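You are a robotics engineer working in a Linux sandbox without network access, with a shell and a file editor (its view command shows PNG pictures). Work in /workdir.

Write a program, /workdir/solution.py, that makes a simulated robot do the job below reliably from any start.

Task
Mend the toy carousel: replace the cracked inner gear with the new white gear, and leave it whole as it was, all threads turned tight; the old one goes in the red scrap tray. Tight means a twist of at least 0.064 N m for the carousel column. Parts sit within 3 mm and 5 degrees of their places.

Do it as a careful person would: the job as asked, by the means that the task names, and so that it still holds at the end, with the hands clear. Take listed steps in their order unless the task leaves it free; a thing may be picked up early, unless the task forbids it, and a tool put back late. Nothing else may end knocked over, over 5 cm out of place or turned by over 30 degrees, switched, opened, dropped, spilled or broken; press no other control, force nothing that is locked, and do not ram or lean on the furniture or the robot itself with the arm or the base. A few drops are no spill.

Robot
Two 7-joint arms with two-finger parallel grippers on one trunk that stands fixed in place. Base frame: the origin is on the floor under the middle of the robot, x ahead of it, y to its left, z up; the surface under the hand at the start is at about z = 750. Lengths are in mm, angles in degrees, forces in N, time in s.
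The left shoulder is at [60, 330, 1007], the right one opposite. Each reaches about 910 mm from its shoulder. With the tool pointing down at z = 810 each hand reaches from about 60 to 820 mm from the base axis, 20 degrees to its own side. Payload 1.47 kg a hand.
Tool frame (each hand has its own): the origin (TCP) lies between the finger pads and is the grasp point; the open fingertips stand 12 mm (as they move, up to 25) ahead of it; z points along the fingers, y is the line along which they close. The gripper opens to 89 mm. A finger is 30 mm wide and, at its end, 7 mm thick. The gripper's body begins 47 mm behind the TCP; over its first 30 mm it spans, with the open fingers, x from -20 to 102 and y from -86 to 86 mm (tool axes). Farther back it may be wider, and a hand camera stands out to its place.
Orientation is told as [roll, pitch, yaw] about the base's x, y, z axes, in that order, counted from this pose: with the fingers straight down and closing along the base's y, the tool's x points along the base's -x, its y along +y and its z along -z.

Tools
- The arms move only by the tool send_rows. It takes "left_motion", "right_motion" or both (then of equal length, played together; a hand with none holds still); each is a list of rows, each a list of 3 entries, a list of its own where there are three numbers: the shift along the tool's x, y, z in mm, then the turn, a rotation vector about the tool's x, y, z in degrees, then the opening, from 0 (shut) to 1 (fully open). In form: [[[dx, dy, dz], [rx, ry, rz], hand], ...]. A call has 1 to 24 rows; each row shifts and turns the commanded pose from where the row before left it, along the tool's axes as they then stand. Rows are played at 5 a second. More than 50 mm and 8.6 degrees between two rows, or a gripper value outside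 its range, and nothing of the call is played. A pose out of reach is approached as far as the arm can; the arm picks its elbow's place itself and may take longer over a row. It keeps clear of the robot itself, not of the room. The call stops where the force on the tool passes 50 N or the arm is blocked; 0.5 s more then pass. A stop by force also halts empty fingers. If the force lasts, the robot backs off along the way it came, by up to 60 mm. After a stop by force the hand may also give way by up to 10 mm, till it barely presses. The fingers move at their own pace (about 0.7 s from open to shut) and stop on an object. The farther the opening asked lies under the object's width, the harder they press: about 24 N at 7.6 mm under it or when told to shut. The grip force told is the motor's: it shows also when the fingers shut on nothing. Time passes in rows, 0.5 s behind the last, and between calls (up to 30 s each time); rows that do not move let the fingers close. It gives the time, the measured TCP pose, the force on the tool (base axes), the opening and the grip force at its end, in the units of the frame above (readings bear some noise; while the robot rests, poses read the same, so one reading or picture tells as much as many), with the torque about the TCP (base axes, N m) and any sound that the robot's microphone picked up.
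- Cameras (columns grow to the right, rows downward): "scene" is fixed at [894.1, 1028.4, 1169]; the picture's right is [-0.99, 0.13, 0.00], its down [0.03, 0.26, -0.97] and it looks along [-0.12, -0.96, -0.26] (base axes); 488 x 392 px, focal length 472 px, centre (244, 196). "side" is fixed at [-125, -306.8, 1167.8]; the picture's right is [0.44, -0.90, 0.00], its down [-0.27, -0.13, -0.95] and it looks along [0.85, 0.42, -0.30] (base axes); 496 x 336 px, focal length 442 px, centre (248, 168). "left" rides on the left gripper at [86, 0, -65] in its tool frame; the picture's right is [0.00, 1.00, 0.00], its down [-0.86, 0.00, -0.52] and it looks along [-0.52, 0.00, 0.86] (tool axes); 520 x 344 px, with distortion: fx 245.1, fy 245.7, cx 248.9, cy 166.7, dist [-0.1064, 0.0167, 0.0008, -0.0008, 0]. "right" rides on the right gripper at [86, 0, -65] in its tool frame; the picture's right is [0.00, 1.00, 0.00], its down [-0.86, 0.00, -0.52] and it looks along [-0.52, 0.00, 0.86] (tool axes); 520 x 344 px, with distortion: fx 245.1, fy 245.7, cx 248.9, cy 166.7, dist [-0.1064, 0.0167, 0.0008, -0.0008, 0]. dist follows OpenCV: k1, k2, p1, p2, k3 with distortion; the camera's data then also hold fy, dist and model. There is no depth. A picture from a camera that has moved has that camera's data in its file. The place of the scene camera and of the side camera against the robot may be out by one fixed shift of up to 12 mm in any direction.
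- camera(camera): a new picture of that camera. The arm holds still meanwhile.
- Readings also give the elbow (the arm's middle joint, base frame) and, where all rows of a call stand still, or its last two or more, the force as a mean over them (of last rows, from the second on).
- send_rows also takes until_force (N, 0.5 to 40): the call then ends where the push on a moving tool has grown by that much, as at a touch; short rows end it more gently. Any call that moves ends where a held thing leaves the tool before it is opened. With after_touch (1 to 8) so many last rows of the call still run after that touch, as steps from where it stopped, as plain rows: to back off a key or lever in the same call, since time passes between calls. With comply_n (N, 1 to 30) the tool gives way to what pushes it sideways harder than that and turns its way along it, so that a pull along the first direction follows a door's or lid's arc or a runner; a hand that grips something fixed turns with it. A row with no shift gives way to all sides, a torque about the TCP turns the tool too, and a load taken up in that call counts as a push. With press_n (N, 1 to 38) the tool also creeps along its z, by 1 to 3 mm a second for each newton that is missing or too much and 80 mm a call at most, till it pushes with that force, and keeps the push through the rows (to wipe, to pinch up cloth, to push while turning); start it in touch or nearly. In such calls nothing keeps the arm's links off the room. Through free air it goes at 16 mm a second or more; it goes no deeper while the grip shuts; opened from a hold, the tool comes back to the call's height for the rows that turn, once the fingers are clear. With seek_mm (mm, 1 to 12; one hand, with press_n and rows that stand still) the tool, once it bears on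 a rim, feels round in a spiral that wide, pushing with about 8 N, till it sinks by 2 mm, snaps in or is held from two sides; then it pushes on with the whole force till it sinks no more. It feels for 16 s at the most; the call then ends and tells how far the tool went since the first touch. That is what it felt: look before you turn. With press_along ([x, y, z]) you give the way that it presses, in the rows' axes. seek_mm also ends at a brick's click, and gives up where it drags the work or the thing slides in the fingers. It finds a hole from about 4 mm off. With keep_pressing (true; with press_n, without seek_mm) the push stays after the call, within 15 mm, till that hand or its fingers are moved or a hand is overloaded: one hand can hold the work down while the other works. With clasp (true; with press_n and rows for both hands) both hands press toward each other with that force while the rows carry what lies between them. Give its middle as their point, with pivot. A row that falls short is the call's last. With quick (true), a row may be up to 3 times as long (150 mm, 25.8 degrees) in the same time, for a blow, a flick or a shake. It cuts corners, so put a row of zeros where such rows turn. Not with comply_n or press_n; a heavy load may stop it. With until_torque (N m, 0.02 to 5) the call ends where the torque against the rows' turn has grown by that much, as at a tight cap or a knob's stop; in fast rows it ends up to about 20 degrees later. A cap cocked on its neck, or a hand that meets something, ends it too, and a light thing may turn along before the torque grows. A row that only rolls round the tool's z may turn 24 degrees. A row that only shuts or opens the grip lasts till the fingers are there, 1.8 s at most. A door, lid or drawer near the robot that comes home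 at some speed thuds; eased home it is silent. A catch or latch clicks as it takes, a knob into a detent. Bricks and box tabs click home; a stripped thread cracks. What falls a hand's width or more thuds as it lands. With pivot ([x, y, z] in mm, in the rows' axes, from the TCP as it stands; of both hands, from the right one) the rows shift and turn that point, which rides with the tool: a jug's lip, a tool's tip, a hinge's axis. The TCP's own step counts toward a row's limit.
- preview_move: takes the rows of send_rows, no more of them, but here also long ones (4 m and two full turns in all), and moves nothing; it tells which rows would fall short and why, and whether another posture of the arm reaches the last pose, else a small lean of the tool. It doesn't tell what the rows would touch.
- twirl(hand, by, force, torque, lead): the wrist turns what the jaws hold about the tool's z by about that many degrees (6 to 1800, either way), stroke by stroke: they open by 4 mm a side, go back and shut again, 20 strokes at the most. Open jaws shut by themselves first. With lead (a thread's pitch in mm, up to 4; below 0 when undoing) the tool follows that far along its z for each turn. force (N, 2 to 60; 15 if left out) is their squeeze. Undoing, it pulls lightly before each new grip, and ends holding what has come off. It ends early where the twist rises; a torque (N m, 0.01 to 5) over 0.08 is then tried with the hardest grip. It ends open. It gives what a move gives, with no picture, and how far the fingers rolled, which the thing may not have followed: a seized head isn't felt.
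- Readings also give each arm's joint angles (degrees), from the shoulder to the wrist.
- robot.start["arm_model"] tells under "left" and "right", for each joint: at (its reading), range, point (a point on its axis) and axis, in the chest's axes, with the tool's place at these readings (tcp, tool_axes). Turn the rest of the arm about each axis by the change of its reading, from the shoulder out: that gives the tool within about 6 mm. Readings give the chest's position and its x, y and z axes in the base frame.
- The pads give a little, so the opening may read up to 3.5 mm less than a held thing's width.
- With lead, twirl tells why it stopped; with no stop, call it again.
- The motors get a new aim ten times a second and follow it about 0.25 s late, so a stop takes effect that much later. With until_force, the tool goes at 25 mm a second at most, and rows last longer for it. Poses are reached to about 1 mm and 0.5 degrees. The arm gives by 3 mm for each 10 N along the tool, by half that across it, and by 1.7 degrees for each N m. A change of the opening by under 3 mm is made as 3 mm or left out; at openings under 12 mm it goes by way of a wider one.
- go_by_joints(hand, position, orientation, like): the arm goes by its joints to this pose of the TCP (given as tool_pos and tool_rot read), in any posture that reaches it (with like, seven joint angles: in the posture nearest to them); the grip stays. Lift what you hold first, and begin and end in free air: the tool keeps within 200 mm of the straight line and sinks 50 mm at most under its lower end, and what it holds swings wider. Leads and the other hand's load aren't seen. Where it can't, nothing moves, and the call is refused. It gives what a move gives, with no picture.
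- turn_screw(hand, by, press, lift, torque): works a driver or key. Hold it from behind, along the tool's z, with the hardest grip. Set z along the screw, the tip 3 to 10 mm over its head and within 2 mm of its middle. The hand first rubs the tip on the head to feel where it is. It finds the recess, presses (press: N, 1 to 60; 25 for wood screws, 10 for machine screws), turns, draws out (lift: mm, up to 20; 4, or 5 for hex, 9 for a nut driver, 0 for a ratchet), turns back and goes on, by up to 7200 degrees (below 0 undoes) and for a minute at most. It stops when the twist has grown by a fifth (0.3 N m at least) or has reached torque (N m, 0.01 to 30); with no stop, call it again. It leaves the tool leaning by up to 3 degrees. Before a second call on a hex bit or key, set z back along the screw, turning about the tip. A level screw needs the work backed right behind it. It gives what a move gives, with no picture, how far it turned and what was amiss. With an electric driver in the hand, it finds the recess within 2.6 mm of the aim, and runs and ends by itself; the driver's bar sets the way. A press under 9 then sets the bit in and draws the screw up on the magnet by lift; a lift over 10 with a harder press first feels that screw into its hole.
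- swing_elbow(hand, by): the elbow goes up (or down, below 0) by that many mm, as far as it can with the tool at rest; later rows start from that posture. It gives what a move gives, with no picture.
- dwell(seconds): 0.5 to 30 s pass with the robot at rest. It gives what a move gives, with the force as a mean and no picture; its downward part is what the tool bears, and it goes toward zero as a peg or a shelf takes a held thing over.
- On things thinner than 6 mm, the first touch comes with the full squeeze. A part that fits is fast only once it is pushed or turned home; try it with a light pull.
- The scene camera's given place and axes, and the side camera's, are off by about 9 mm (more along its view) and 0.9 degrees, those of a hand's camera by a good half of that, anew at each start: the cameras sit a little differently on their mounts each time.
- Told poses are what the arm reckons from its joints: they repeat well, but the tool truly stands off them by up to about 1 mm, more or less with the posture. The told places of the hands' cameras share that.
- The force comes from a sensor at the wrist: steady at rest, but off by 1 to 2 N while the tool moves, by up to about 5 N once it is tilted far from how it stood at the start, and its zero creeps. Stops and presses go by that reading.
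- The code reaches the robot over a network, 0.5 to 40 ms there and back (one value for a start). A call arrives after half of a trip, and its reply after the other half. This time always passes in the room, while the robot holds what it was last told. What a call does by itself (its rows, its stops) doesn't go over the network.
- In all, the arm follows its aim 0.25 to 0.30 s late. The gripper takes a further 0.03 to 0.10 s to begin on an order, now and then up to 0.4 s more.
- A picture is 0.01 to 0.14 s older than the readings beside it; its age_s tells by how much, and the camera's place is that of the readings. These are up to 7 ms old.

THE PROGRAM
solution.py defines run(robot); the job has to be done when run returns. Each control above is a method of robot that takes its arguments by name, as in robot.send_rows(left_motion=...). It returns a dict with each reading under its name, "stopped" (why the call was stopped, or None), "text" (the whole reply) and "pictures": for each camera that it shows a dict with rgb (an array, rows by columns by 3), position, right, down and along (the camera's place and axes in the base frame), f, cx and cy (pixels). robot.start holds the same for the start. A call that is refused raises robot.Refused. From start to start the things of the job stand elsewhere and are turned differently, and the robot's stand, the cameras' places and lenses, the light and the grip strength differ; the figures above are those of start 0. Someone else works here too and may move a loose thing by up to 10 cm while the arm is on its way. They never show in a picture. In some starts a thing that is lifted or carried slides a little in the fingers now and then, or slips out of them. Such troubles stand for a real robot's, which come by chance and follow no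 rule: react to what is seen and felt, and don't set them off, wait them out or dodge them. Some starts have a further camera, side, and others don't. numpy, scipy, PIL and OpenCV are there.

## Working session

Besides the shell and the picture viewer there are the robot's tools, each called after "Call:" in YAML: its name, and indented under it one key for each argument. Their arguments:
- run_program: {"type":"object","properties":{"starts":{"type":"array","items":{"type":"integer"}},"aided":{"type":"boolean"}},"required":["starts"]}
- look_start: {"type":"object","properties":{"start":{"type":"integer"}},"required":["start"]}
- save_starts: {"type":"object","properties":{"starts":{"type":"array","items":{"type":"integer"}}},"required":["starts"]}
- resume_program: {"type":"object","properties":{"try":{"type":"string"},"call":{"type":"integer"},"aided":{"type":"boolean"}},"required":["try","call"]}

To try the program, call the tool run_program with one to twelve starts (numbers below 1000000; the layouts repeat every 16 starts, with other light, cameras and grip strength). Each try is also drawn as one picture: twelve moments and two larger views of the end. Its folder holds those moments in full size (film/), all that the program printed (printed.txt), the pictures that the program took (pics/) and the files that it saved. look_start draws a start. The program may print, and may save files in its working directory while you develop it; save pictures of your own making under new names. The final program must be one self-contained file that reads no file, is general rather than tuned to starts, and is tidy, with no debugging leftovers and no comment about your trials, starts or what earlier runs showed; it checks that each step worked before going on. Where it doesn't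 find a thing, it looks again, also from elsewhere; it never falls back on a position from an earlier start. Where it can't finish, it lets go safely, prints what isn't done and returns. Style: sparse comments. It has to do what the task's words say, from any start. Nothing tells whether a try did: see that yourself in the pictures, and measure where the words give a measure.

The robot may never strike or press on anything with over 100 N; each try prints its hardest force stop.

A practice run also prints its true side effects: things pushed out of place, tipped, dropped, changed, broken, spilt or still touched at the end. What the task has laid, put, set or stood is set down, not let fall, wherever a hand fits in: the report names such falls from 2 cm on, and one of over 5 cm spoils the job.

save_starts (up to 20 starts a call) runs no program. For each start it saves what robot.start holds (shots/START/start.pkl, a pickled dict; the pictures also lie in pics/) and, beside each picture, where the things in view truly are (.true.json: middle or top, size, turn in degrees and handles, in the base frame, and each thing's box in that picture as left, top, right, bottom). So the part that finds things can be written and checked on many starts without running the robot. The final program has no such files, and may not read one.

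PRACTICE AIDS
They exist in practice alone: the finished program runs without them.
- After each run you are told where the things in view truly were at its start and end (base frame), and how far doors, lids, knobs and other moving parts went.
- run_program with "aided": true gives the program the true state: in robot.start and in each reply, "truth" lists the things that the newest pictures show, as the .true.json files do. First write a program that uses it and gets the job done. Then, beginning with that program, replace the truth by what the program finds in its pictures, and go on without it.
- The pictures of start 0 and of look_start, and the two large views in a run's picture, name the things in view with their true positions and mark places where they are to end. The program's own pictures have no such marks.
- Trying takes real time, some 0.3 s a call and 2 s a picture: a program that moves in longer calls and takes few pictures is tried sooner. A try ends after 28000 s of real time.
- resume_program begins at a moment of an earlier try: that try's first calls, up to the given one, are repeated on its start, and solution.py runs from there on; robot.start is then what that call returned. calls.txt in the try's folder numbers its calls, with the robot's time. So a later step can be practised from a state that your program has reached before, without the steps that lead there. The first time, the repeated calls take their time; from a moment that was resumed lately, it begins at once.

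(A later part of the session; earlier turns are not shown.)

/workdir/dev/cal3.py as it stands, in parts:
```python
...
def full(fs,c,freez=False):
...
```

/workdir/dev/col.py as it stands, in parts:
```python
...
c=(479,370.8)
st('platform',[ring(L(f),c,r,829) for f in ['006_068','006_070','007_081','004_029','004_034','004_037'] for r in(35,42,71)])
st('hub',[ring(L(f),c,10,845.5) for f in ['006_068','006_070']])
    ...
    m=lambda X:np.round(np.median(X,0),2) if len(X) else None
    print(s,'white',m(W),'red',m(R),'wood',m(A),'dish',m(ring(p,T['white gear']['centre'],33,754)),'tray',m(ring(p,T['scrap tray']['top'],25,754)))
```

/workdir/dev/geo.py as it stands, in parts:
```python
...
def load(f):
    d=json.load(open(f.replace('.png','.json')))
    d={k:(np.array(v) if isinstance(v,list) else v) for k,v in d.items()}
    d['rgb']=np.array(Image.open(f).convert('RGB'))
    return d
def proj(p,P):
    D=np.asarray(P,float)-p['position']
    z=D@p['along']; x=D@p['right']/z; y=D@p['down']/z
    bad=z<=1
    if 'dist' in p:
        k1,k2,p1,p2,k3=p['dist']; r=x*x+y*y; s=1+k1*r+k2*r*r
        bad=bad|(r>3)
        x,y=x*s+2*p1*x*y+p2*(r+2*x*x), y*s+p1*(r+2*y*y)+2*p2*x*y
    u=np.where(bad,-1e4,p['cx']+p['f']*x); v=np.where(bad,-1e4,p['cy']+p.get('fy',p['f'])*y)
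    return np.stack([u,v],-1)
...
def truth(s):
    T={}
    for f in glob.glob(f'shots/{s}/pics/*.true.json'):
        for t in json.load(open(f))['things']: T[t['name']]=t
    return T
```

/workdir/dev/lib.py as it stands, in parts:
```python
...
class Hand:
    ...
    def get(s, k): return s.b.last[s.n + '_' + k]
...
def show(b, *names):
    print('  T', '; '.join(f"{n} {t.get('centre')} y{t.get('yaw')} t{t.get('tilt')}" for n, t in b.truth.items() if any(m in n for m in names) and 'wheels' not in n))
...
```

```bash
mkdir -p /workdir/src; cd /workdir; cat > src/a_head.py <<'EOF'
"""Mend the toy carousel: take it apart, swap the cracked gear for the white one, rebuild it."""
from dataclasses import dataclass

import cv2
import numpy as np
from scipy import ndimage
from scipy.optimize import least_squares
from scipy.spatial.transform import Rotation

TABLE = 750.0
FULL_OPEN = 88.7
DOWN = np.diag([-1.0, 1.0, -1.0])


class Stuck(Exception):
    pass


def wrap(angle, period=360.0):
    return (angle + period / 2) % period - period / 2


def norm(v):
    return np.linalg.norm(v, axis=-1)


def at(xy, z):
    return np.array([xy[0], xy[1], z], float)


def heading(degrees):
    a = np.radians(degrees)
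    return np.stack([np.cos(a), np.sin(a)], -1)


def bearing(v):
    return np.degrees(np.arctan2(v[..., 1], v[..., 0]))


def circle(radius, z, degrees):
    xy = radius * heading(degrees)
    return np.concatenate([xy, np.full(xy.shape[:-1] + (1,), float(z))], -1)


def grid(centre, half, step):
    ticks = step * np.arange(-(half // step), half // step + 1)
    return np.stack(np.meshgrid(ticks, ticks, indexing="ij"), -1).reshape(-1, 2) + centre[:2]


def ramp(x, zero, one):
    return np.clip((x - zero) / (one - zero), 0, 1)


def tool_axes(roll, pitch, yaw):
    return Rotation.from_euler("xyz", [roll, pitch, yaw], degrees=True).as_matrix() @ DOWN


# A part's pose is [x, y, z of its foot, yaw, lean about x, lean about y].
def upright(xy, z, yaw=0.0):
    return np.array([xy[0], xy[1], z, yaw, 0, 0], float)


def pose_axes(pose):
    return Rotation.from_euler("zxy", pose[3:], degrees=True).as_matrix()


def placed(points, pose):
    return points @ pose_axes(pose).T + pose[:3]


def lean(pose):
    return norm(pose[4:])


EOF
cat > src/b_parts.py <<'EOF'
# ---------------------------------------------------------------- the parts

@dataclass(frozen=True)
class Ring:
    """A painted upright tube; a part's shape is a few of these."""
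    paint: str
    outer: float
    low: float
    high: float
    inner: float = 0.0
    x: float = 0.0
    y: float = 0.0


@dataclass(frozen=True)
class Part:
    name: str
    shape: tuple
    seat: float = 0.0    # its foot over the table when built in
    entry: float = 0.0   # its foot over the table where it first meets the spindle, pin or peg
    grip: float = 0.0    # the TCP over its foot
    width: float = 0.0   # between the fingers

    @property
    def radius(self):
        return max(ring.outer for ring in self.shape)

    @property
    def height(self):
        return max(ring.high for ring in self.shape)


def gear(name, paint):
    shape = (Ring(paint, 19, 0, 6), Ring(paint, 6.8, 6, 24.5, 1.9), Ring("bore", 1.9, 6, 24.5))
    return Part(name, shape, seat=20, entry=42, grip=35.5, width=14)


PIN_RADIUS = 36.0
BASE = Part("base", (Ring("green", 70, 0, 28, 60.5), Ring("green", 65, 28, 35, 60.5),
                     Ring("grey", 60.5, 0, 20), Ring("plain", 4, 20, 96), Ring("plain", 3, 96, 108)))
MOTOR = Ring("gold", 5.5, 20, 27, x=32.0, y=-24.5)
OLD_GEAR = gear("cracked gear", "gold")
NEW_GEAR = gear("white gear", "white")
WHEEL = Part("drive wheel", (Ring("blue", 8, 0, 12), Ring("blue", 28, 12, 18.2),
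                             Ring("blue", 11, 18.2, 54, 4), Ring("bore", 4, 18.2, 54)),
             seat=20, entry=109, grip=57.5, width=21.5)
COVER = Part("cover", (Ring("green", 69.8, 0, 28.5, 12), Ring("gold", 21, 28.5, 43, 12),
                       Ring("plain", 12, 0, 43)),
             seat=28, entry=108, grip=54.4, width=42)
PLATFORM = Part("platform", (Ring("yellow", 76, 0, 5), Ring("gold", 16, 5, 21.5, 4.2),
                             Ring("bore", 4.2, 5, 21.5)),
                seat=74, entry=108, grip=31.3, width=32)
COLUMN = Part("column", (Ring("gold", 15, 0, 14), Ring("teal", 15, 14, 62), Ring("gold", 15, 62, 70),
                         Ring("gold", 6, 70, 76), Ring("gold", 3.5, 76, 84)),
              seat=96, entry=108, grip=68, width=30)
CANOPY = Part("canopy", (Ring("plain", 80, 0, 11), Ring("plain", 55, 11, 28), Ring("plain", 12, 28, 65)),
              seat=158, entry=181, grip=69, width=22.8)
HORSE_RADIUS, HORSE_HEIGHT = 58.0, 63.0
ROOF_RIM, ROOF_SLOPE = 10.5, 0.42


def lifted(part, by, x=0.0):
    return tuple(Ring(r.paint, r.outer, r.low + by, r.high + by, r.inner, r.x + x, r.y) for r in part.shape)


def first_hit(shape, eye, rays):
    """The distance along each unit ray to the shape, and the paint that it meets."""
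    depth, paint = np.full(len(rays), np.inf), np.full(len(rays), "", object)
    flat = (rays[:, :2] ** 2).sum(1) + 1e-12
    for ring in shape:
        start = eye[:2] - (ring.x, ring.y)
        middle = -(rays[:, :2] @ start) / flat
        miss = start @ start - flat * middle ** 2
        outer, inner = (np.sqrt(np.maximum(r * r - miss, 0) / flat) for r in (ring.outer, ring.inner))
        ends = np.sort(np.subtract([ring.low, ring.high], eye[2]) / (rays[:, 2:] + 1e-12))
        enter = np.maximum(ends[:, 0], middle - outer)
        enter = np.where(abs(enter - middle) < inner, middle + inner, enter)
        hit = (enter < np.minimum(ends[:, 1], middle + outer)) & (enter < depth)
        depth[hit], paint[hit] = enter[hit], ring.paint
    return depth, paint


@dataclass
class Outline:
    """Points on the visible edges of a part, in its own frame, with the paint on either side."""
    points: np.ndarray
    across: np.ndarray
    ahead: np.ndarray
    behind: np.ndarray

    def only(self, keep):
        return Outline(self.points[keep], self.across[keep], self.ahead[keep], self.behind[keep])


def outline_of(shape, eye):
    points, along = [], []
    rims = {(ring.x, ring.y, r, z) for ring in shape for r in (ring.inner, ring.outer)
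            for z in (ring.low, ring.high) if r}
    for x, y, r, z in sorted(rims):
        angles = np.linspace(0, 360, int(np.clip(3 * r, 16, 90)), endpoint=False)
        points.append(circle(r, z, angles) + (x, y, 0))
        along.append(circle(1, 0, angles + 90))
    for ring in shape:
        away = eye[:2] - (ring.x, ring.y)
        if norm(away) > ring.outer:
            sides = bearing(away) + np.degrees(np.arccos(ring.outer / norm(away))) * np.array([-1, 1])
            for z in np.arange(ring.low + 2, ring.high - 1, 2.5):
                points.append(circle(ring.outer, z, sides) + (ring.x, ring.y, 0))
                along.append(np.array([[0, 0, 1.0]] * 2))
    points, along = np.vstack(points), np.vstack(along)
    distance = norm(points - eye)
    rays = (points - eye) / distance[:, None]
    across = np.cross(rays, along)
    across /= norm(across)[:, None]
    (depth_a, ahead), (depth_b, behind) = (first_hit(shape, eye, rays + side * across) for side in (0.002, -0.002))
    _, far_ahead = first_hit(shape, eye, rays + 0.008 * across)
    _, far_behind = first_hit(shape, eye, rays - 0.008 * across)
    keep = (ahead != behind) & (np.maximum(depth_a, depth_b) > distance - 2.5)
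    keep &= (ahead == far_ahead) & (behind == far_behind) & (ahead != "plain") & (behind != "plain")
    return Outline(points, across, ahead, behind).only(keep)


def canopy_outline(eye):
    """The seams between the stripes and the rim; a red stripe begins at yaw 0."""
    points, along, ahead, behind = [], [], [], []
    for k in range(12):
        stripe, before = ("red", "white") if k % 2 == 0 else ("white", "red")
        for r in np.linspace(26, 75, 9):
            points.append(circle(r, ROOF_RIM + (80 - r) * ROOF_SLOPE, 30.0 * k))
            along.append(circle(1, -ROOF_SLOPE, 30.0 * k))
            ahead.append(before)
            behind.append(stripe)
        for angle in 30.0 * k + np.linspace(5, 25, 4):
            points.append(circle(80, ROOF_RIM, angle))
            along.append(circle(1, 0, angle + 90))
            ahead.append("")
            behind.append(stripe)
    points = np.array(points)
    across = np.cross(points - eye, along)
    outline = Outline(points, across / norm(across)[:, None], np.array(ahead, object), np.array(behind, object))
    outward = ((eye - points)[:, :2] * points[:, :2]).sum(1) / norm(points[:, :2])
    rise = eye[2] - points[:, 2]
    return outline.only((rise > -0.6 * outward) & ((outline.ahead != "") | (outward < 0.05 * rise)))


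EOF
cat > src/c_view.py <<'EOF'
# ---------------------------------------------------------------- pictures

class View:
    """A picture with its camera's model, corrected by `mount` (shift and turn in the camera's axes)."""

    def __init__(self, picture, mount=np.zeros(6), gains=np.ones(3)):
        self.picture = picture
        self.rgb = np.asarray(picture["rgb"], np.float32)[..., :3]
        self.focal = np.array([picture["f"], picture.get("fy") or picture["f"]])
        self.centre = np.array([picture["cx"], picture["cy"]])
        self.lens = list(picture.get("dist", np.zeros(5)))
        self.aim(mount)
        self.clear = np.pad(np.ones(np.subtract(self.rgb.shape[:2], 6), np.float32), 3)
        self.light = (self.rgb / 255) ** 2.2
        self.tint(gains)

    def aim(self, mount):
        told = np.array([self.picture[k] for k in ("right", "down", "along")], float).T
        self.eye = np.array(self.picture["position"], float) + told @ mount[:3]
        self.axes = told @ Rotation.from_rotvec(mount[3:6], degrees=True).as_matrix()
        return self

    def tint(self, gains):
        smooth = cv2.GaussianBlur(self.rgb, (0, 0), 0.7) * np.float32(gains)
        self.hue, _, self.value = cv2.split(cv2.cvtColor(smooth, cv2.COLOR_RGB2HSV))
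        self.saturation = (self.value - smooth.min(2)) / (self.value + 6)
        self.paints = {}

    def paint(self, name):
        """How much each pixel looks like this paint, from 0 to 1."""
        if name not in self.paints:
            if name in HUES:
                middle, spread, blur, least = HUES[name]
                match = ramp(abs(wrap(self.hue - middle)), spread + blur, spread)
                match = match * ramp(self.saturation, least / 2, least)
            elif name in ("white", "grey"):
                match = ramp(self.saturation, 0.24, 0.12)
                if name == "white":
                    match = match * ramp(self.value / (ndimage.grey_erosion(self.value, 15) + 1), 0.7, 1.3)
            elif name == "bore":
                match = ramp(self.value / (ndimage.grey_closing(self.value, 25) + 1), 0.8, 0.5)
            else:
                match = np.zeros_like(self.value)
            self.paints[name] = match.astype(np.float32)
        return self.paints[name]

    def project(self, points):
        local = (points - self.eye) @ self.axes
        depth = np.maximum(local[..., 2], 1.0)
        x, y = local[..., 0] / depth, local[..., 1] / depth
        k1, k2, p1, p2, k3 = self.lens
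        r2 = x * x + y * y
        near = np.minimum(r2, 2.5)
        scale = 1 + near * (k1 + near * (k2 + near * k3))
        u = x * scale + 2 * p1 * x * y + p2 * (near + 2 * x * x)
        v = y * scale + 2 * p2 * x * y + p1 * (near + 2 * y * y)
        return np.clip(np.stack([u, v], -1) * self.focal + self.centre, -3000, 3000)

    def sample(self, image, pixels):
        flat = pixels.reshape(-1, pixels.shape[-2], 2).astype(np.float32)
        return cv2.remap(image, flat, None, cv2.INTER_LINEAR).reshape(pixels.shape[:-1] + image.shape[2:])

    def hide(self, points):
        """Leave out what lies behind the hull of these points."""
        hull = cv2.convexHull(np.round(self.project(points)).astype(np.int32))
        cv2.fillConvexPoly(self.clear, hull, 0)
        cv2.polylines(self.clear, [hull], True, 0, 4)

    def hide_fingers(self, tcp, axes, opening):
        for half_x, thick, back, front in ((12, 9, -15, 25), (17, 16, -25, 6), (22, 60, -48, -12)):
            for side in (-1, 1):
                box = [(x, side * (opening / 2 + y), z)
                       for x in (-half_x, half_x) for y in (0, thick) for z in (back, front)]
                self.hide(np.array(box) @ axes.T + tcp)

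    def hide_part(self, part, pose):
        angles = np.arange(0, 360, 10.0)
        for ring in part.shape:
            self.hide(placed(np.vstack([circle(ring.outer + 1, z, angles) for z in (ring.low, ring.high)]), pose))


# middle hue, half width, soft margin, least saturation
HUES = {"red": (358, 12, 10, 0.4), "wood": (38, 7, 3, 0.16), "gold": (48, 9, 6, 0.3),
        "yellow": (53, 8, 4, 0.25), "green": (150, 22, 15, 0.2), "teal": (185, 35, 25, 0.12),
        "blue": (218, 14, 10, 0.35)}


def outline_in(view, shape, pose):
    eye = (view.eye - pose[:3]) @ pose_axes(pose)
    return canopy_outline(eye) if shape is CANOPY.shape else outline_of(shape, eye)


def paint_lead(view, outline, pixels):
    """How much more these pixels (..., point, 2) look like each point's paint ahead than the one behind."""
    lead = np.zeros(pixels.shape[:-1], np.float32)
    for name in set(outline.ahead) | set(outline.behind):
        sign = (outline.ahead == name).astype(np.float32) - (outline.behind == name)
        if name:
            lead[..., sign != 0] += sign[sign != 0] * view.sample(view.paint(name), pixels[..., sign != 0, :])
    return lead


def likeness(view, outline, pose, shifts, gap):
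    """How well the outline fits the picture at each sideways shift, from 0 to 1."""
    moves = np.pad(shifts, ((0, 0), (0, 1)))[:, None]
    ahead, behind = (view.project(placed(outline.points + side * outline.across, pose) + moves)
                     for side in (gap, -gap))
    clear = view.sample(view.clear, ahead) * view.sample(view.clear, behind)
    contrast = np.clip(paint_lead(view, outline, ahead) - paint_lead(view, outline, behind), -1, 1)
    return (contrast * clear).sum(1) / np.maximum(clear.sum(1), 0.4 * len(outline.points))


def edge_marks(view, outline, pose, span):
    """The picture's edges next to the outline: the points kept, their pixels and their normals."""
    pixels = view.project(placed(outline.points, pose))
    normal = view.project(placed(outline.points + 0.1 * outline.across, pose)) - pixels
    normal /= norm(normal)[:, None] + 1e-9
    steps = np.arange(-span - 2.5, span + 2.6, 0.5)
    line = pixels + steps[:, None, None] * normal
    profile = sum(view.sample(view.light, line + side * normal[:, ::-1] * (1, -1)) for side in (-1, 0, 1)) / 3
    slope = norm(profile[7:-3] - profile[3:-7]) / (norm(profile).mean(0) + 0.003)
    lead = paint_lead(view, outline, line)
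    weight = 0.12 + np.clip(lead[10:] - lead[:-10], -0.1, 1)
    padded = np.pad(slope, ((1, 1), (0, 0)), constant_values=9)
    peak = (slope >= padded[2:]) & (slope >= padded[:-2]) & (slope > 0.12)
    score = peak * np.sqrt(slope) * weight
    best, each = score.argmax(0), np.arange(len(pixels))
    before, top, after = (padded[best + k, each] for k in range(3))
    offset = steps[5:-5][best] + 0.25 * (before - after) / np.minimum(before - 2 * top + after, -1e-6)
    marks = pixels + offset[:, None] * normal
    keep = (score[best, each] > 0.04) & (view.sample(view.clear, marks) > 0.9)
    return outline.points[keep], marks[keep], normal[keep]


def misses(view, marks, pose):
    points, pixels, normal = marks
    return ((view.project(placed(points, pose)) - pixels) * normal).sum(1)


# how far each number of a pose may be from the guess
STANDING = np.array([20, 20, 0.3, 10, 0.05, 0.05])
LOOSE = np.array([10, 10, 6, 10, 4, 4])


def refine(view, shape, guess, slack=STANDING):
    """Fit the shape to the picture's edges; gives the pose and how alike they are then."""
    pose = guess
    for span in (5, 3, 2):
        outline = outline_in(view, shape, pose)
        marks = edge_marks(view, outline, pose, span) if len(outline.points) > 8 else ((),)
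        if len(marks[0]) < 10:
            return pose, 0.0
        pose = least_squares(lambda p: np.r_[soften(misses(view, marks, p), span / 4), (p - guess) / slack],
                             pose, x_scale=np.minimum(slack, 1), max_nfev=25).x
    gap = max(1.2, norm(view.eye - pose[:3]) / 130)
    return pose, likeness(view, outline, pose, np.zeros((1, 2)), gap)[0]


def soften(errors, scale):
    return np.sign(errors) * np.sqrt(np.log1p((errors / scale) ** 2))


def spot(view, shape, guess, radius, slack=STANDING):
    """Search within `radius` of the guess and refine the best match."""
    candidates = []
    for tile in grid(guess, radius + 24, 50):
        pose = np.r_[tile, guess[2:]]
        if view.sample(view.clear, view.project(placed(circle(30, 20, np.arange(0, 360, 45.0)), pose))).any():
            candidates.append(best_shift(view, shape, pose, min(radius, 25)))
    candidates.sort(key=lambda c: -c[1])
    fits = [refine(view, shape, pose, slack) for pose, score in candidates[:3] if score > 0.7 * candidates[0][1] > 0]
    return max(fits, key=lambda fit: fit[1], default=(guess, 0.0))


def best_shift(view, shape, pose, half):
    shifts = grid(np.zeros(2), half, 2.5 if half > 8 else 1.25)
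    if shape is CANOPY.shape:
        waves = stripe_waves(view, np.pad(shifts, ((0, 0), (0, 1))) + pose[:3])
        best = abs(waves).argmax()
        yaw = pose[3] + wrap(np.degrees(np.angle(waves[best])) / 6 - 15 - pose[3], 60)
        return np.r_[pose[:2] + shifts[best], pose[2], yaw, pose[4:]], abs(waves[best])
    outline = outline_in(view, shape, pose)
    if len(outline.points) < 8:
        return pose, 0.0
    scores = likeness(view, outline.only(slice(None, None, 1 + len(outline.points) // 120)), pose, shifts,
                      2.2 if half > 8 else 1.4)
    return np.r_[pose[:2] + shifts[scores.argmax()], pose[2:]], scores.max()


def stripe_waves(view, feet):
    """The six-fold swing of red around a canopy with its foot at each of these places."""
    angles = np.arange(0, 360, 7.5)
    rings = np.vstack([circle(r, ROOF_RIM + (80 - r) * ROOF_SLOPE, angles) for r in (32, 52, 73)])
    pixels = view.project(feet[:, None] + rings)
    swing = (view.sample(view.paint("red"), pixels) - view.sample(view.paint("white"), pixels))
    swing *= view.sample(view.clear, pixels)
    return swing @ np.tile(np.exp(6j * np.radians(angles)), 3) / len(rings) * np.pi / 2


EOF
cat > dev/build.sh <<'EOF'
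cd /workdir; cat src/*.py > dev/core.py
EOF
sh dev/build.sh
cat > dev/vt.py <<'EOF'
import sys; sys.path.insert(0,'/workdir/dev')
from core import *
import geo, glob, time
from PIL import Image
np.set_printoptions(precision=2,suppress=True,linewidth=170)
CAMR=np.array([[0,1,0],[-.857,0,-.515],[-.515,0,.857]]).T
def tool_of(p):
    A=np.array([p[k] for k in('right','down','along')]).T@np.linalg.inv(CAMR)
    return p['position']-A@[86,0,-65],A
def draw(v,items,sc=2,box=None):
    im=(255*(v.rgb/255)**.75).astype(np.uint8); im[v.clear<.5]=im[v.clear<.5]//2+[60,0,60]
    im=cv2.resize(im,None,fx=sc,fy=sc,interpolation=cv2.INTER_CUBIC)
    for shape,pose in items:
        o=outline_in(v,shape,pose)
        for u in v.project(placed(o.points,pose)): cv2.circle(im,tuple(np.round(((u+.5)*sc-.5)*16).astype(int)),14,(255,0,255),-1,cv2.LINE_AA,4)
    if box: im=im[box[1]*sc:box[3]*sc,box[0]*sc:box[2]*sc]
    return im
def mont(ims,cols,f='/workdir/dev/v.png'):
    h=max(i.shape[0] for i in ims); w=max(i.shape[1] for i in ims)
    M=np.zeros((h*((len(ims)+cols-1)//cols),w*cols,3),np.uint8)
    for k,i in enumerate(ims): M[k//cols*h:k//cols*h+i.shape[0],k%cols*w:k%cols*w+i.shape[1]]=i
    Image.fromarray(M).save(f)
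EOF
cat > dev/t2.py <<'EOF'
from vt import *
K=np.array([2.07,1.98,1.43,-0.21,0.33,-0.53]); G=np.array([1.03,1,1.03])
def V(n,w):
    p=geo.load(f'dev/s1/{n}_left.png'); v=View(p,K,G); v.tcp,v.A=tool_of(p); v.hide_fingers(v.tcp,v.A,w); return v
c=(479,370); ims=[]
for n,w,part,xy,z in [('012_221',30,NEW_GEAR,(476,582),754),('012_226',14,NEW_GEAR,None,0),('012_230',14,NEW_GEAR,None,0),('012_236',30,NEW_GEAR,(496,338),770),
 ('011_167',30,OLD_GEAR,(496,338),770),('011_169',30,OLD_GEAR,(496,338),770),('012_240',38,WHEEL,(331,470),750),('012_249',21,WHEEL,None,0),('012_256',38,WHEEL,c,770),('012_256',38,BASE,c,750),
 ('012_260',58,COVER,(349,54),750),('008_119',42,COVER,None,0),('012_278',48,PLATFORM,(365,200),750),('012_287',32,PLATFORM,None,0),('012_293',48,PLATFORM,c,824),
 ('012_297',46,COLUMN,(329,568),750),('012_302',30,COLUMN,None,0),('012_306',30,COLUMN,None,0),('004_034',89,COLUMN,c,846),('003_014',23,CANOPY,None,0)]:
    v=V(n,w); t=time.time()
    if xy is None:
        g=upright(v.tcp,v.tcp[2]-part.grip); pose,s=spot(v,part.shape,g,5,LOOSE)
    else:
        g=upright(xy,z); pose,s=spot(v,part.shape,g,60)
    print(n,part.name,pose-g,round(float(s),2),round(time.time()-t,2))
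    ims.append(draw(v,[(part.shape,pose)],2,(130,30,370,290)))
mont(ims,5)
EOF
python dev/t2.py
```

```text
012_221 white gear [-1.    0.69  0.08 -0.42 -0.    0.01] 0.94 0.17
012_226 white gear [ 5.61  1.9   8.72  0.95 -1.73  6.22] 0.86 0.08
012_230 white gear [ 2.78 -5.7   8.41  0.73  4.32  2.02] 0.43 0.1
012_236 white gear [ 0.86  0.87  0.1  -0.53  0.01  0.  ] 0.38 0.22
011_167 cracked gear [-0.11  0.63 -0.05  1.74  0.01  0.  ] 0.77 0.15
011_169 cracked gear [0.37 0.37 0.13 0.11 0.   0.  ] 0.65 0.19
012_240 drive wheel [-0.22  0.47 -0.03 -0.42 -0.    0.02] 0.8 0.13
012_249 drive wheel [ 3.51 -0.12  4.25  0.72  0.14  2.93] 0.89 0.06
012_256 drive wheel [ 0.2   0.5   0.11 -0.42 -0.    0.02] 0.57 0.12
012_256 base [ 0.7   0.63  0.03  8.52 -0.    0.01] 0.75 0.17
012_260 cover [-0.13  0.63 -0.2   7.65  0.01  0.05] 0.79 0.15
008_119 cover [-0.25  0.12  0.2  -4.27 -0.56  0.36] 0.8 0.1
012_278 platform [ 0.11  0.88 -0.14 -9.14  0.    0.03] 0.71 0.22
012_287 platform [-0.03 -0.37  0.2  -6.34  0.21  0.06] 0.59 0.08
012_293 platform [ 0.34  0.49 -0.06 10.82  0.    0.02] 0.55 0.15
012_297 column [ 0.83  1.21  0.03  5.33 -0.    0.  ] 0.5 0.12
012_302 column [ 0.53  0.05 -3.24  0.03 -0.03  0.18] 0.46 0.04
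012_306 column [-0.05  0.19 -3.51  2.93 -0.2  -0.04] 0.38 0.04
004_034 column [-0.04  1.    0.1   8.18  0.03  0.01] 0.25 0.19
003_014 canopy [ 0.08 -0.09 -0.29 17.36 -0.25  0.27] 0.9 0.04
```

View /workdir/dev/v.png

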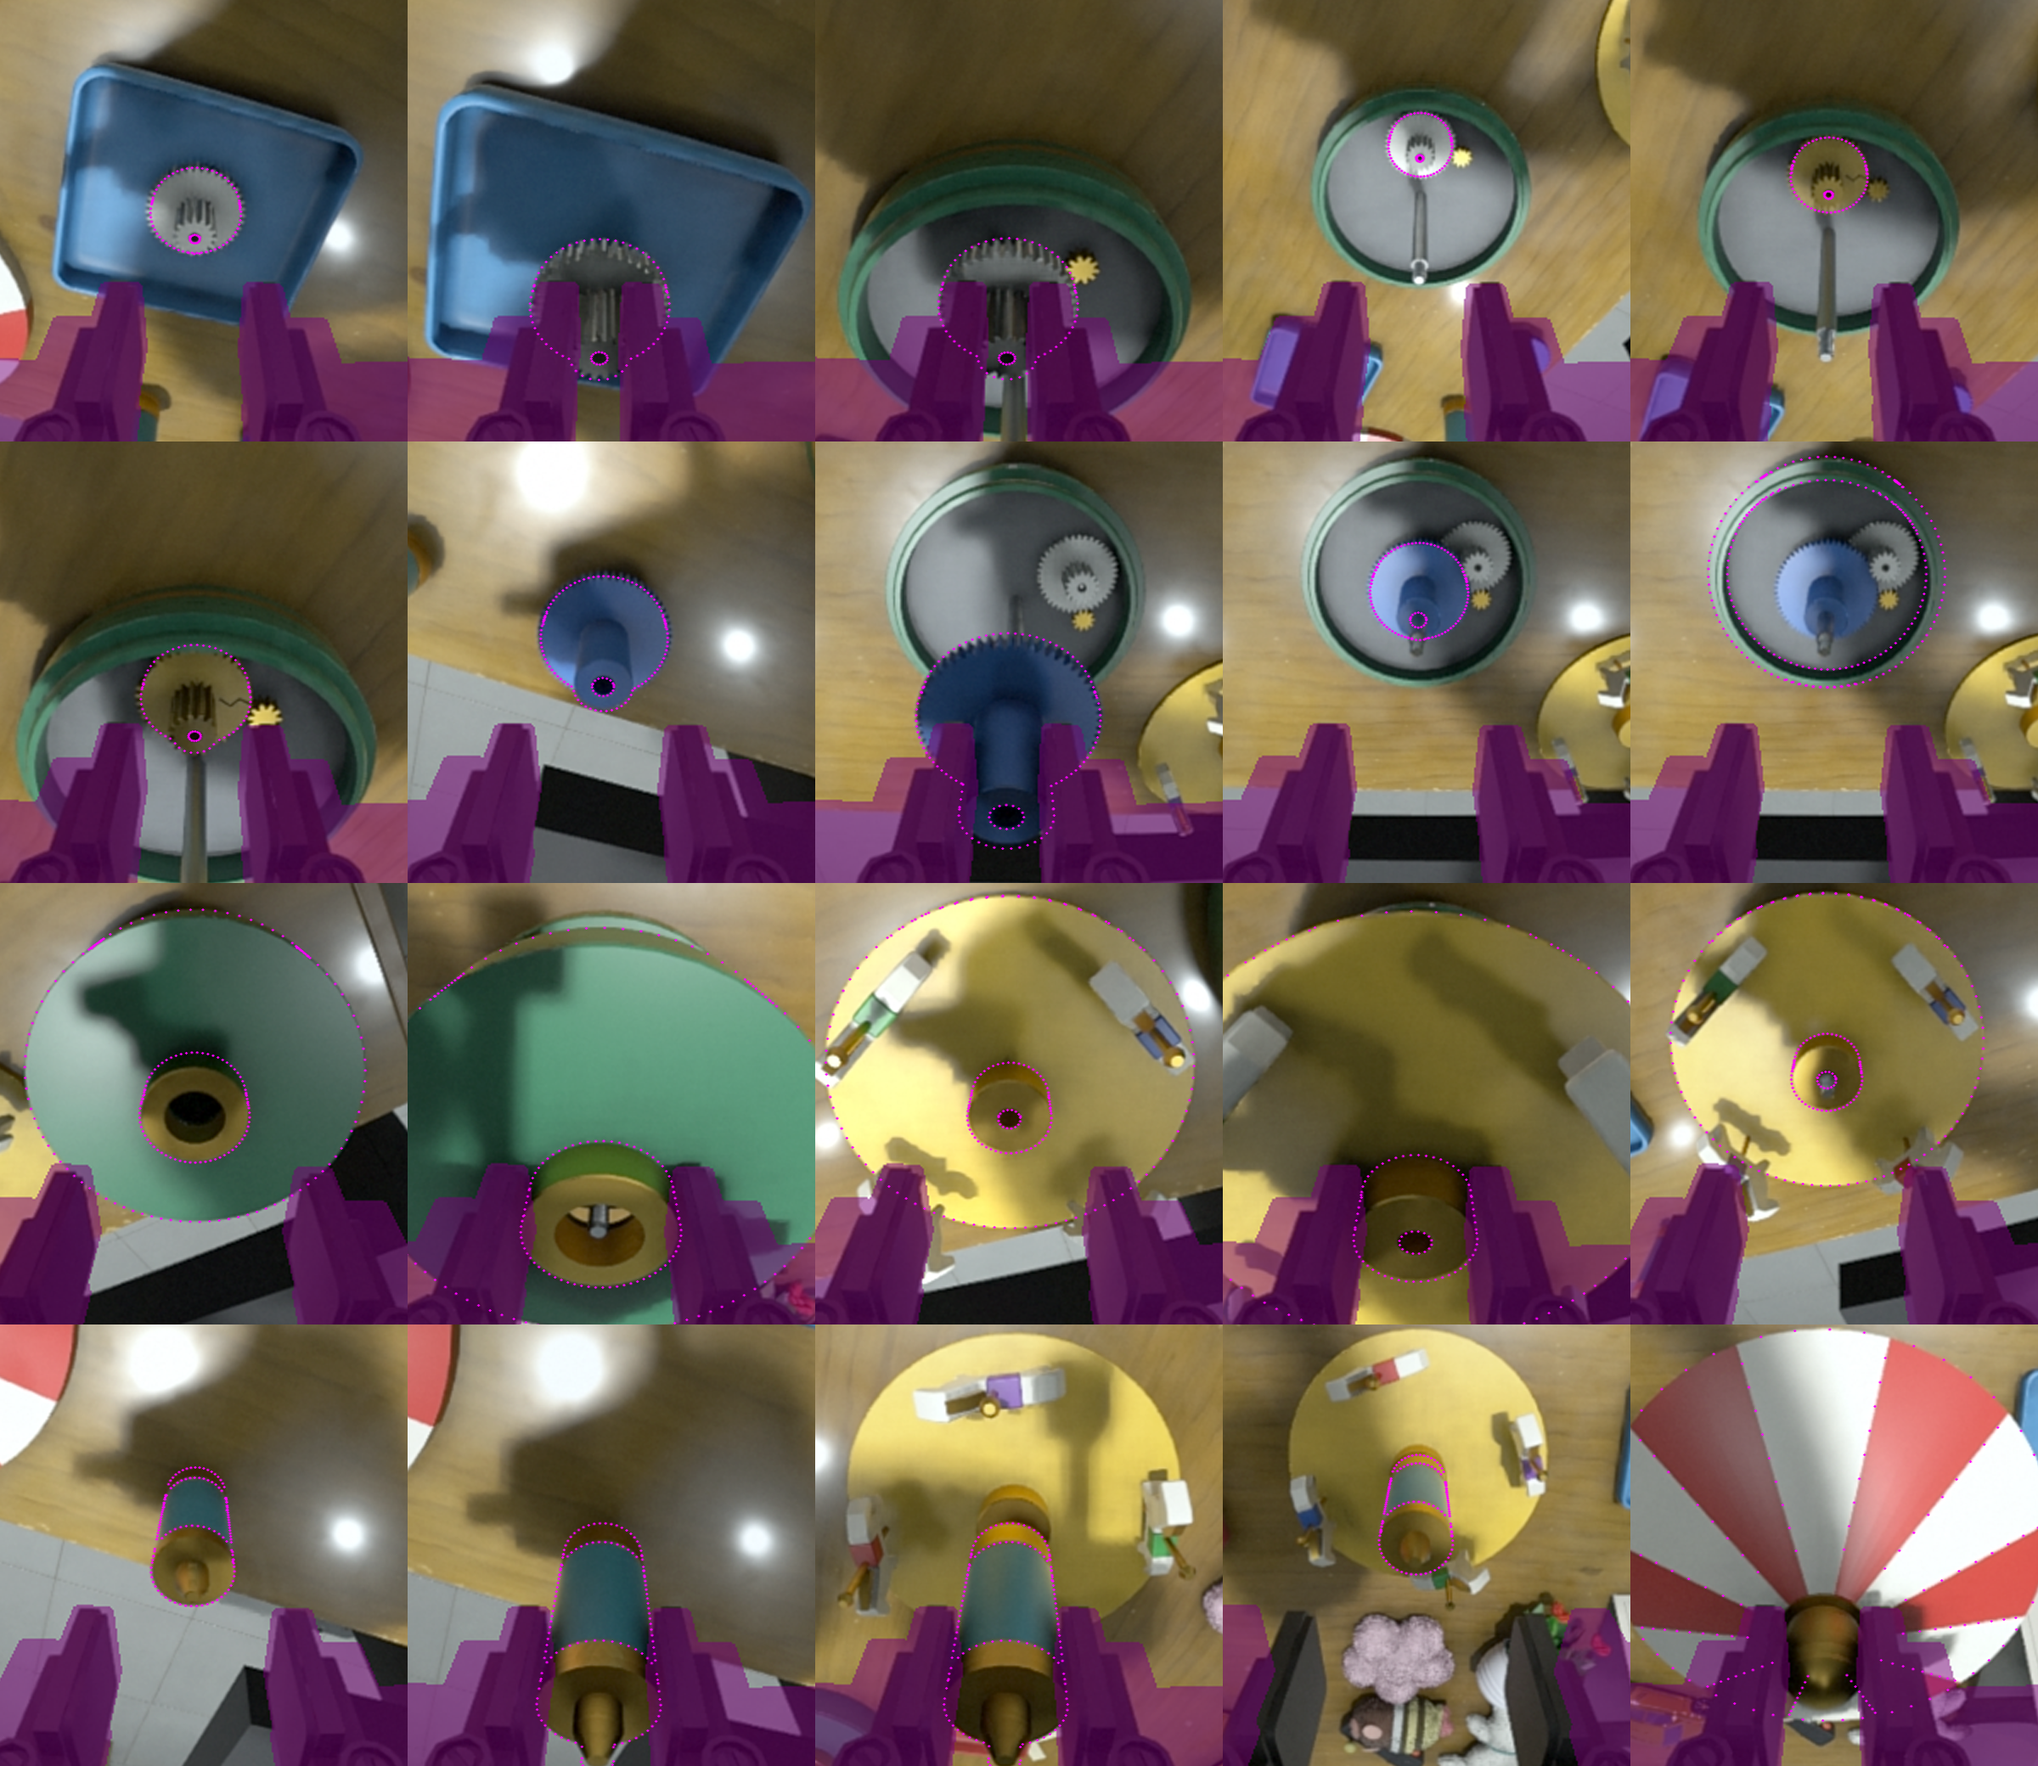

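```bash
cd /workdir; python - <<'EOF'
import re
s=open('src/c_view.py').read()
s=s.replace('''            elif name == "bore":''','''            elif name == "teal":
                match = np.maximum(ramp(abs(self.hue - 170), 110, 85), ramp(self.saturation, 0.3, 0.1) * 0.7)
                match = match * (1 - self.paint("blue"))
            elif name == "bore":''')
s=s.replace('''HUES = {"red": (358, 12, 10, 0.4), "wood": (38, 7, 3, 0.16), "gold": (48, 9, 6, 0.3),
        "yellow": (53, 8, 4, 0.25), "green": (150, 22, 15, 0.2), "teal": (185, 35, 25, 0.12),
        "blue": (218, 14, 10, 0.35)}''','''HUES = {"red": (357, 9, 6, 0.4), "wood": (39, 10, 4, 0.2), "gold": (44, 14, 15, 0.35), "tan": (46, 12, 10, 0.3),
        "yellow": (53, 8, 4, 0.25), "green": (150, 22, 15, 0.2), "blue": (215, 14, 10, 0.35)}''')
s=s.replace('''    return (contrast * clear).sum(1) / np.maximum(clear.sum(1), 0.4 * len(outline.points))''','''    telling = ~(np.isin(outline.ahead, WARM) & np.isin(outline.behind, WARM))
    telling |= (outline.ahead == "yellow") & (outline.behind == "") | (outline.ahead == "") & (outline.behind == "yellow")
    return (contrast * clear) @ telling / np.maximum(clear @ telling, 0.4 * telling.sum() + 1)''')
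s=s.replace('''def outline_in(''','''WARM = ("gold", "yellow", "")


def outline_in(''')
open('src/c_view.py','w').write(s)
s=open('src/b_parts.py').read()
s=s.replace('gear("cracked gear", "gold")','gear("cracked gear", "tan")').replace('MOTOR = Ring("gold"','MOTOR = Ring("tan"')
open('src/b_parts.py','w').write(s)
EOF
cat > src/d_scene.py <<'EOF'
def find_canopy(views):
    """The best place for the canopy on the whole carousel in any of these views, and how striped it is."""
    feet = np.pad(grid(np.array([500.0, 0.0]), 900, 8), ((0, 0), (0, 1)), constant_values=TABLE + CANOPY.seat)
    feet = feet[(feet[:, 0] > 100) & (feet[:, 0] < 950)]
    strength = [np.concatenate([abs(stripe_waves(view, batch)) for batch in np.array_split(feet, 12)])
                for view in views]
    strength = np.max(strength, axis=0)
    return feet[strength.argmax(), :2], strength.max()


def calibrate(views, poses):
    """The hand camera's mounting error and the canopy's pose that best explain its fits in all views."""
    sets = [(view, edge_marks(view, outline_in(view, CANOPY.shape, pose), pose, 2), pose[3])
            for view, pose in zip(views, poses)]

    def errors(x):
        pose = np.r_[x[6:10], 0, 0]
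        each = [misses(view.aim(x[:6]), marks, pose + (0, 0, 0, 60 * round((yaw - poses[0][3]) / 60), 0, 0))
                for view, marks, yaw in sets]
        return np.concatenate(each + [x[:6] / (20, 20, 30, 2, 2, 2), [x[8] - TABLE - CANOPY.seat]])

    x = least_squares(errors, np.r_[np.zeros(6), poses[0][:4]], loss="soft_l1", f_scale=0.5).x
    x = least_squares(errors, x, loss="cauchy", f_scale=0.5).x
    return x[:6], np.r_[x[6:10], 0, 0], np.median(abs(errors(x)))


def white_balance(views, pose):
    angles = pose[3] + 45 + 60 * np.arange(6.0)
    points = np.vstack([circle(r, ROOF_RIM + (80 - r) * ROOF_SLOPE, angles) for r in range(40, 76, 7)]) + pose[:3]
    colours = np.vstack([view.sample(view.rgb, view.project(points)) for view in views])
    colours = colours[(colours.min(1) > 50) & (colours.max(1) < 245)]
    if len(colours) < 10:
        return np.ones(3)
    return np.clip((1.02, 1, 0.93) / np.median(colours / colours[:, 1:2], axis=0), 0.8, 1.25)


def horse_yaw(view, pose):
    """The bearing of one of the four horses on the platform, and how plainly they show."""
    angles = np.arange(0, 360, 3.0)
    rings = np.stack([circle(HORSE_RADIUS + out, 28, angles) for out in (-3, 0, 3)])
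    pixels = view.project(rings + pose[:3])
    clear = view.sample(view.clear, pixels).mean(0)
    horse = 1 - view.sample(view.paint("gold"), pixels).mean(0)
    horse, clear = ((x * clear).reshape(4, -1).sum(0) for x in (horse, 1))
    wave = (horse / (clear + 0.1)) @ np.exp(4j * np.radians(angles[:30])) / 30
    return np.degrees(np.angle(wave)) / 4, abs(wave)


class TableMap:
    """What the views show in the plane of the table top."""
    STEP = 4.0

    def __init__(self, views, centre, half=560):
        side = 2 * int(half // self.STEP) + 1
        self.cells = grid(centre, half, self.STEP).reshape(side, side, 2)
        self.views = views

    def seen(self, view, image, z):
        pixels = view.project(np.pad(self.cells, ((0, 0), (0, 0), (0, 1)), constant_values=z))
        return view.sample(image, pixels), view.sample(view.clear, pixels) > 0.9

    def bare(self):
        """Cells that are wood in some view and nothing else, but for glare, in any."""
        wood, other = np.zeros((2,) + self.cells.shape[:2], bool)
        for view in self.views:
            is_wood = view.paint("wood") > 0.5
            usual = np.median(view.value[is_wood]) if is_wood.any() else 255
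            glare = (view.saturation < 0.3) & (view.value > usual)
            kind, clear = self.seen(view, np.float32(np.where(is_wood, 1, np.where(glare, 0, -1))), TABLE)
            wood |= clear & (kind > 0.5)
            other |= clear & (kind < -0.5)
        return ~ndimage.binary_opening(other | ~wood, np.ones((2, 2)))

    def trays(self, paint):
        """The middles of patches of this paint that have a tray's size and shape, the likeliest first."""
        seen = [self.seen(view, view.paint(paint), TABLE + 12) for view in self.views]
        share = sum(match * clear for match, clear in seen) / (sum(clear for _, clear in seen) + 1e-3)
        patches, count = ndimage.label(ndimage.binary_opening(ndimage.binary_fill_holes(share > 0.5), iterations=4))
        found = []
        for k in range(1, count + 1):
            cells = self.cells[patches == k].astype(np.float32)
            middle, sides, _ = cv2.minAreaRect(cells)
            short, long = np.sort(sides) + self.STEP
            flaw = abs(short - 102) + abs(long - 112) + 150 * abs(0.95 - len(cells) * self.STEP ** 2 / (short * long))
            if flaw < 70:
                found.append((flaw, np.array(middle)))
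        return [middle for _, middle in sorted(found, key=lambda f: f[0])]


EOF
sh dev/build.sh
cat > dev/t3.py <<'EOF'
from vt import *
import pickle,os
for s in sorted(map(int,os.listdir('shots'))):
    st=pickle.load(open(f'shots/{s}/start.pkl','rb')); c=np.array(geo.truth(s)['carousel base']['centre'][:2]); t=time.time(); o=[]
    for n,p in st['pictures'].items():
        xy,sc=find_canopy([View(p)]); o.append(f'{n} {norm(xy-c):.0f} {sc:.2f}')
    print(s,o,round(time.time()-t,1))
EOF
python dev/t3.py
cat > dev/t4.py <<'EOF'
from vt import *
import pickle
RUNS=[(s,'014') for s in (0,2,3,4,5,7,8,12,13,14,15)]+[(s,'015') for s in (1,6,9,11,10)]
def survey(s,d):
    fs=[f for f in sorted(glob.glob(f'runs/{d}_start{s}/pics/*.png')) if '/000_' not in f][:7]
    ps=[geo.load(f) for f in fs]
    def mk(p,*a):
        v=View(p,*a); v.hide_fingers(*tool_of(p),88.7); return v
    vs=[mk(p) for p in ps]
    xy,sc=find_canopy(vs[5:6])
    fits=[spot(v,CANOPY.shape,upright(xy,908),24,LOOSE) for v in vs]
    good=[i for i in range(7) if fits[i][1]>.5]
    K,pose,e=calibrate([vs[i] for i in good],[fits[i][0] for i in good])
    G=white_balance([vs[i] for i in good],pose)
    return [mk(p,K,G) for p in ps],K,G,pose,e,[round(float(f[1]),2) for f in fits]
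if __name__=='__main__':
  ims=[]; D={}
  for s,d in sorted(RUNS):
    t=time.time(); T=geo.truth(s)
    vs,K,G,pose,e,sc=survey(s,d); D[s]=(d,K,G,pose)
    for v in vs:
        v.hide(np.vstack([circle(83,z,np.arange(0,360,10.)) for z in(750,922)]+[[[0,0,975]]])+at(pose,0))
    m=TableMap(vs,pose[:2]); b=m.bare(); tr=m.trays('red'); di=m.trays('blue')
    print(s,K,G,pose[:3]-at(T['carousel base']['centre'],908),round(e,2),sc,'tray',[x-T['scrap tray']['top'][:2] for x in tr],'dish',[x-T['white gear']['centre'][:2] for x in di],round(time.time()-t,1))
    seen=[m.seen(v,v.rgb,750) for v in vs[4:]]
    im=sum(a*c[...,None] for a,c in seen)/(sum(c for a,c in seen)+1e-3)[...,None]
    im[b]=im[b]*.5+[0,90,0]
    im=im.astype(np.uint8)[::-1,::-1]
    ims.append(cv2.resize(im,None,fx=1.7,fy=1.7))
  mont(ims,4); pickle.dump(D,open('dev/cal.pkl','wb'))
EOF
python dev/t4.py
```

```text
0 ['scene 33 0.45', 'right 7 0.52', 'left 7 0.75', 'side 12 0.52'] 2.6
1 ['scene 7 0.76', 'right 4 0.67', 'left 4 0.93', 'side 10 0.50'] 2.2
2 ['scene 18 0.48', 'right 5 0.27', 'left 6 0.39', 'side 34 0.35'] 2.2
3 ['scene 115 0.36', 'right 18 0.30', 'left 16 0.45', 'side 8 0.44'] 2.6
4 ['scene 12 0.42', 'right 12 0.54', 'left 3 0.62', 'side 3 0.72'] 2.3
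5 ['scene 11 0.53', 'right 24 0.48', 'left 5 0.45', 'side 7 0.47'] 2.5
6 ['scene 17 0.73', 'right 5 0.40', 'left 3 0.42', 'side 11 0.54'] 2.7
7 ['scene 14 0.39', 'right 24 0.34', 'left 9 0.48', 'side 22 0.49'] 2.7
8 ['scene 50 0.58', 'right 4 0.36', 'left 11 0.46', 'side 85 0.30'] 2.3
9 ['scene 68 0.39', 'right 20 0.24', 'left 13 0.53', 'side 19 0.33'] 2.7
10 ['scene 10 0.48', 'right 12 0.24', 'left 15 0.44'] 2.0
11 ['scene 19 0.53', 'right 6 0.54', 'left 2 0.62', 'side 52 0.55'] 2.6
12 ['scene 281 0.13', 'right 503 0.12', 'left 2 0.44', 'side 8 0.57'] 2.5
13 ['scene 25 0.59', 'right 11 0.86', 'left 4 0.90', 'side 6 0.85'] 2.6
14 ['scene 42 0.43', 'right 17 0.37', 'left 1 0.71', 'side 9 0.46'] 2.6
15 ['scene 49 0.21', 'right 10 0.48', 'left 8 0.84', 'side 10 0.44'] 2.6
17 ['scene 19 0.48', 'right 143 0.19', 'left 4 0.80', 'side 7 0.70'] 2.7
24 ['scene 4 0.58', 'right 4 0.46', 'left 13 0.37', 'side 18 0.47'] 2.7
26 ['scene 12 0.64', 'right 10 0.23', 'left 6 0.38', 'side 14 0.45'] 2.7
33 ['scene 15 0.46', 'right 8 0.49', 'left 13 0.65', 'side 8 0.77'] 2.8
1001 ['scene 212 0.38', 'right 12 0.31', 'left 14 0.42', 'side 51 0.51'] 2.5
1002 ['scene 17 0.56', 'right 6 0.34', 'left 8 0.44', 'side 24 0.85'] 2.6
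0 [ 5.63  3.59 -1.49  0.12 -0.2  -0.02] [0.95 1.   1.04] [-1.28 -0.87  0.71] 0.12 [0.94, 0.96, 0.94, 0.93, 0.96, 0.95, 0.92] tray [array([-1.24, -1.49])] dish [array([-0.28,  1.13])] 2.1
1 [ 2.05  1.97  1.51 -0.21  0.34 -0.53] [1.07 1.   0.97] [-0.18  0.81 -0.34] 0.09 [0.94, 0.97, 0.92, 0.92, 1.0, 0.99, 0.85] tray [array([ 0.2 , -1.11])] dish [array([-0.38,  1.21])] 1.9
2 [-4.45  3.14 -1.75  0.08  0.25  0.5 ] [0.97 1.   1.08] [ 0.06  0.06 -0.83] 0.18 [0.92, 0.92, 0.93, 0.89, 0.96, 0.95, 0.9] tray [array([0.54, 0.42])] dish [array([0.28, 0.76])] 1.9
3 [-1.17  1.36 -3.94 -0.36 -0.16  0.48] [0.97 1.   1.05] [-1.56 -1.11  0.03] 0.12 [0.92, 0.96, 0.92, 0.89, 0.96, 0.93, 0.94] tray [array([-2.66, -2.2 ])] dish [array([-0.56, -1.11])] 1.8
4 [  0.81   2.19 -10.39   0.21   0.07  -0.7 ] [0.98 1.   1.02] [ 0.03 -0.42  0.05] 0.18 [0.96, 0.92, 0.96, 0.95, 0.92, 0.94, 0.97] tray [array([-1.12, -0.92])] dish [array([-0.23, -1.4 ])] 1.9
5 [-6.58 -4.87  1.67 -0.4   0.02 -0.1 ] [1.03 1.   0.97] [-0.47  0.69 -1.39] 0.15 [0.92, 0.96, 0.92, 0.87, 0.94, 0.97, 0.87] tray [array([-1.  ,  0.92])] dish [array([-0.  ,  0.81])] 1.8
6 [ 4.14 -2.81 -5.76  0.05 -0.41 -0.13] [1.01 1.   1.03] [-0.94  2.13 -1.29] 0.17 [0.92, 0.95, 0.95, 0.92, 0.96, 0.99, 0.95] tray [array([-0.94,  1.13])] dish [array([-2.63,  1.67]), array([ 151.06, -671.87])] 1.8
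7 [-5.57 -3.57 -1.04 -0.05  0.33 -0.11] [1.01 1.   0.95] [-0.12 -2.93 -0.38] 0.29 [0.96, 0.94, 0.97, 0.91, 0.98, 0.98, 0.95] tray [array([-0.68, -4.31])] dish [array([ 0.8 , -2.27])] 1.8
8 [ 4.59  4.11  4.28 -0.29  0.06  0.41] [1.07 1.   0.97] [-0.89  1.06 -0.92] 0.21 [0.96, 0.97, 0.97, 0.94, 0.98, 0.97, 0.94] tray [array([-0.09,  1.46])] dish [array([0.11, 1.06])] 1.8
9 [-0.75  3.36 -1.78  0.08  0.42 -0.44] [1.02 1.   1.  ] [-0.37  0.72 -1.45] 0.15 [0.96, 0.98, 0.94, 0.95, 0.98, 0.98, 0.92] tray [array([-0.2 ,  1.01])] dish [array([0.19, 0.85])] 1.7
10 [  1.9   -1.79 -15.17   0.47  -0.24  -0.38] [1.   1.   0.96] [ 0.24 -0.56  0.65] 0.1 [0.91, 0.96, 0.93, 0.9, 0.97, 0.97, 0.94] tray [array([ 1.  , -1.24])] dish [array([1.92, 0.39]), array([ 330.24, -397.56])] 1.9
11 [ 0.   -1.77  1.79  0.01 -0.55 -0.02] [1.01 1.   0.98] [-0.9   1.48  0.14] 0.17 [0.95, 0.95, 0.91, 0.91, 0.99, 0.98, 0.98] tray [array([-0.21,  0.46])] dish [array([-0.9 ,  2.48])] 1.8
12 [-1.93  2.31  0.96 -0.24  0.02  0.17] [0.98 1.   1.01] [ 0.29  0.62 -0.19] 0.14 [0.93, 0.96, 0.96, 0.91, 0.0, 0.97, 0.0] tray [array([1.82, 0.04])] dish [array([1.  , 1.38])] 1.6
13 [ 1.25 -0.95 -1.66 -0.34  0.31  0.13] [1.02 1.   0.93] [ 1.26 -0.85  0.08] 0.09 [0.95, 0.96, 0.97, 0.9, 0.0, 0.93, 0.0] tray [array([ 0.26, -0.85])] dish [array([ 1.66, -0.05])] 1.6
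14 [ 1.42  1.2  -2.86  0.35  0.33  0.07] [1.02 1.   0.99] [-0.41  1.83  0.38] 0.16 [0.97, 0.96, 0.94, 0.93, 0.98, 0.97, 0.99] tray [array([0.15, 1.36])] dish [array([0.9, 3.1])] 1.8
15 [ 1.21  1.76  1.59 -0.24  0.05 -0.04] [1.04 1.   0.98] [-1.66  0.57 -0.72] 0.16 [0.97, 0.99, 0.97, 0.9, 0.8, 0.99, 0.8] tray [array([-1.48,  0.71])] dish [array([-2.66, -0.43])] 1.8
```

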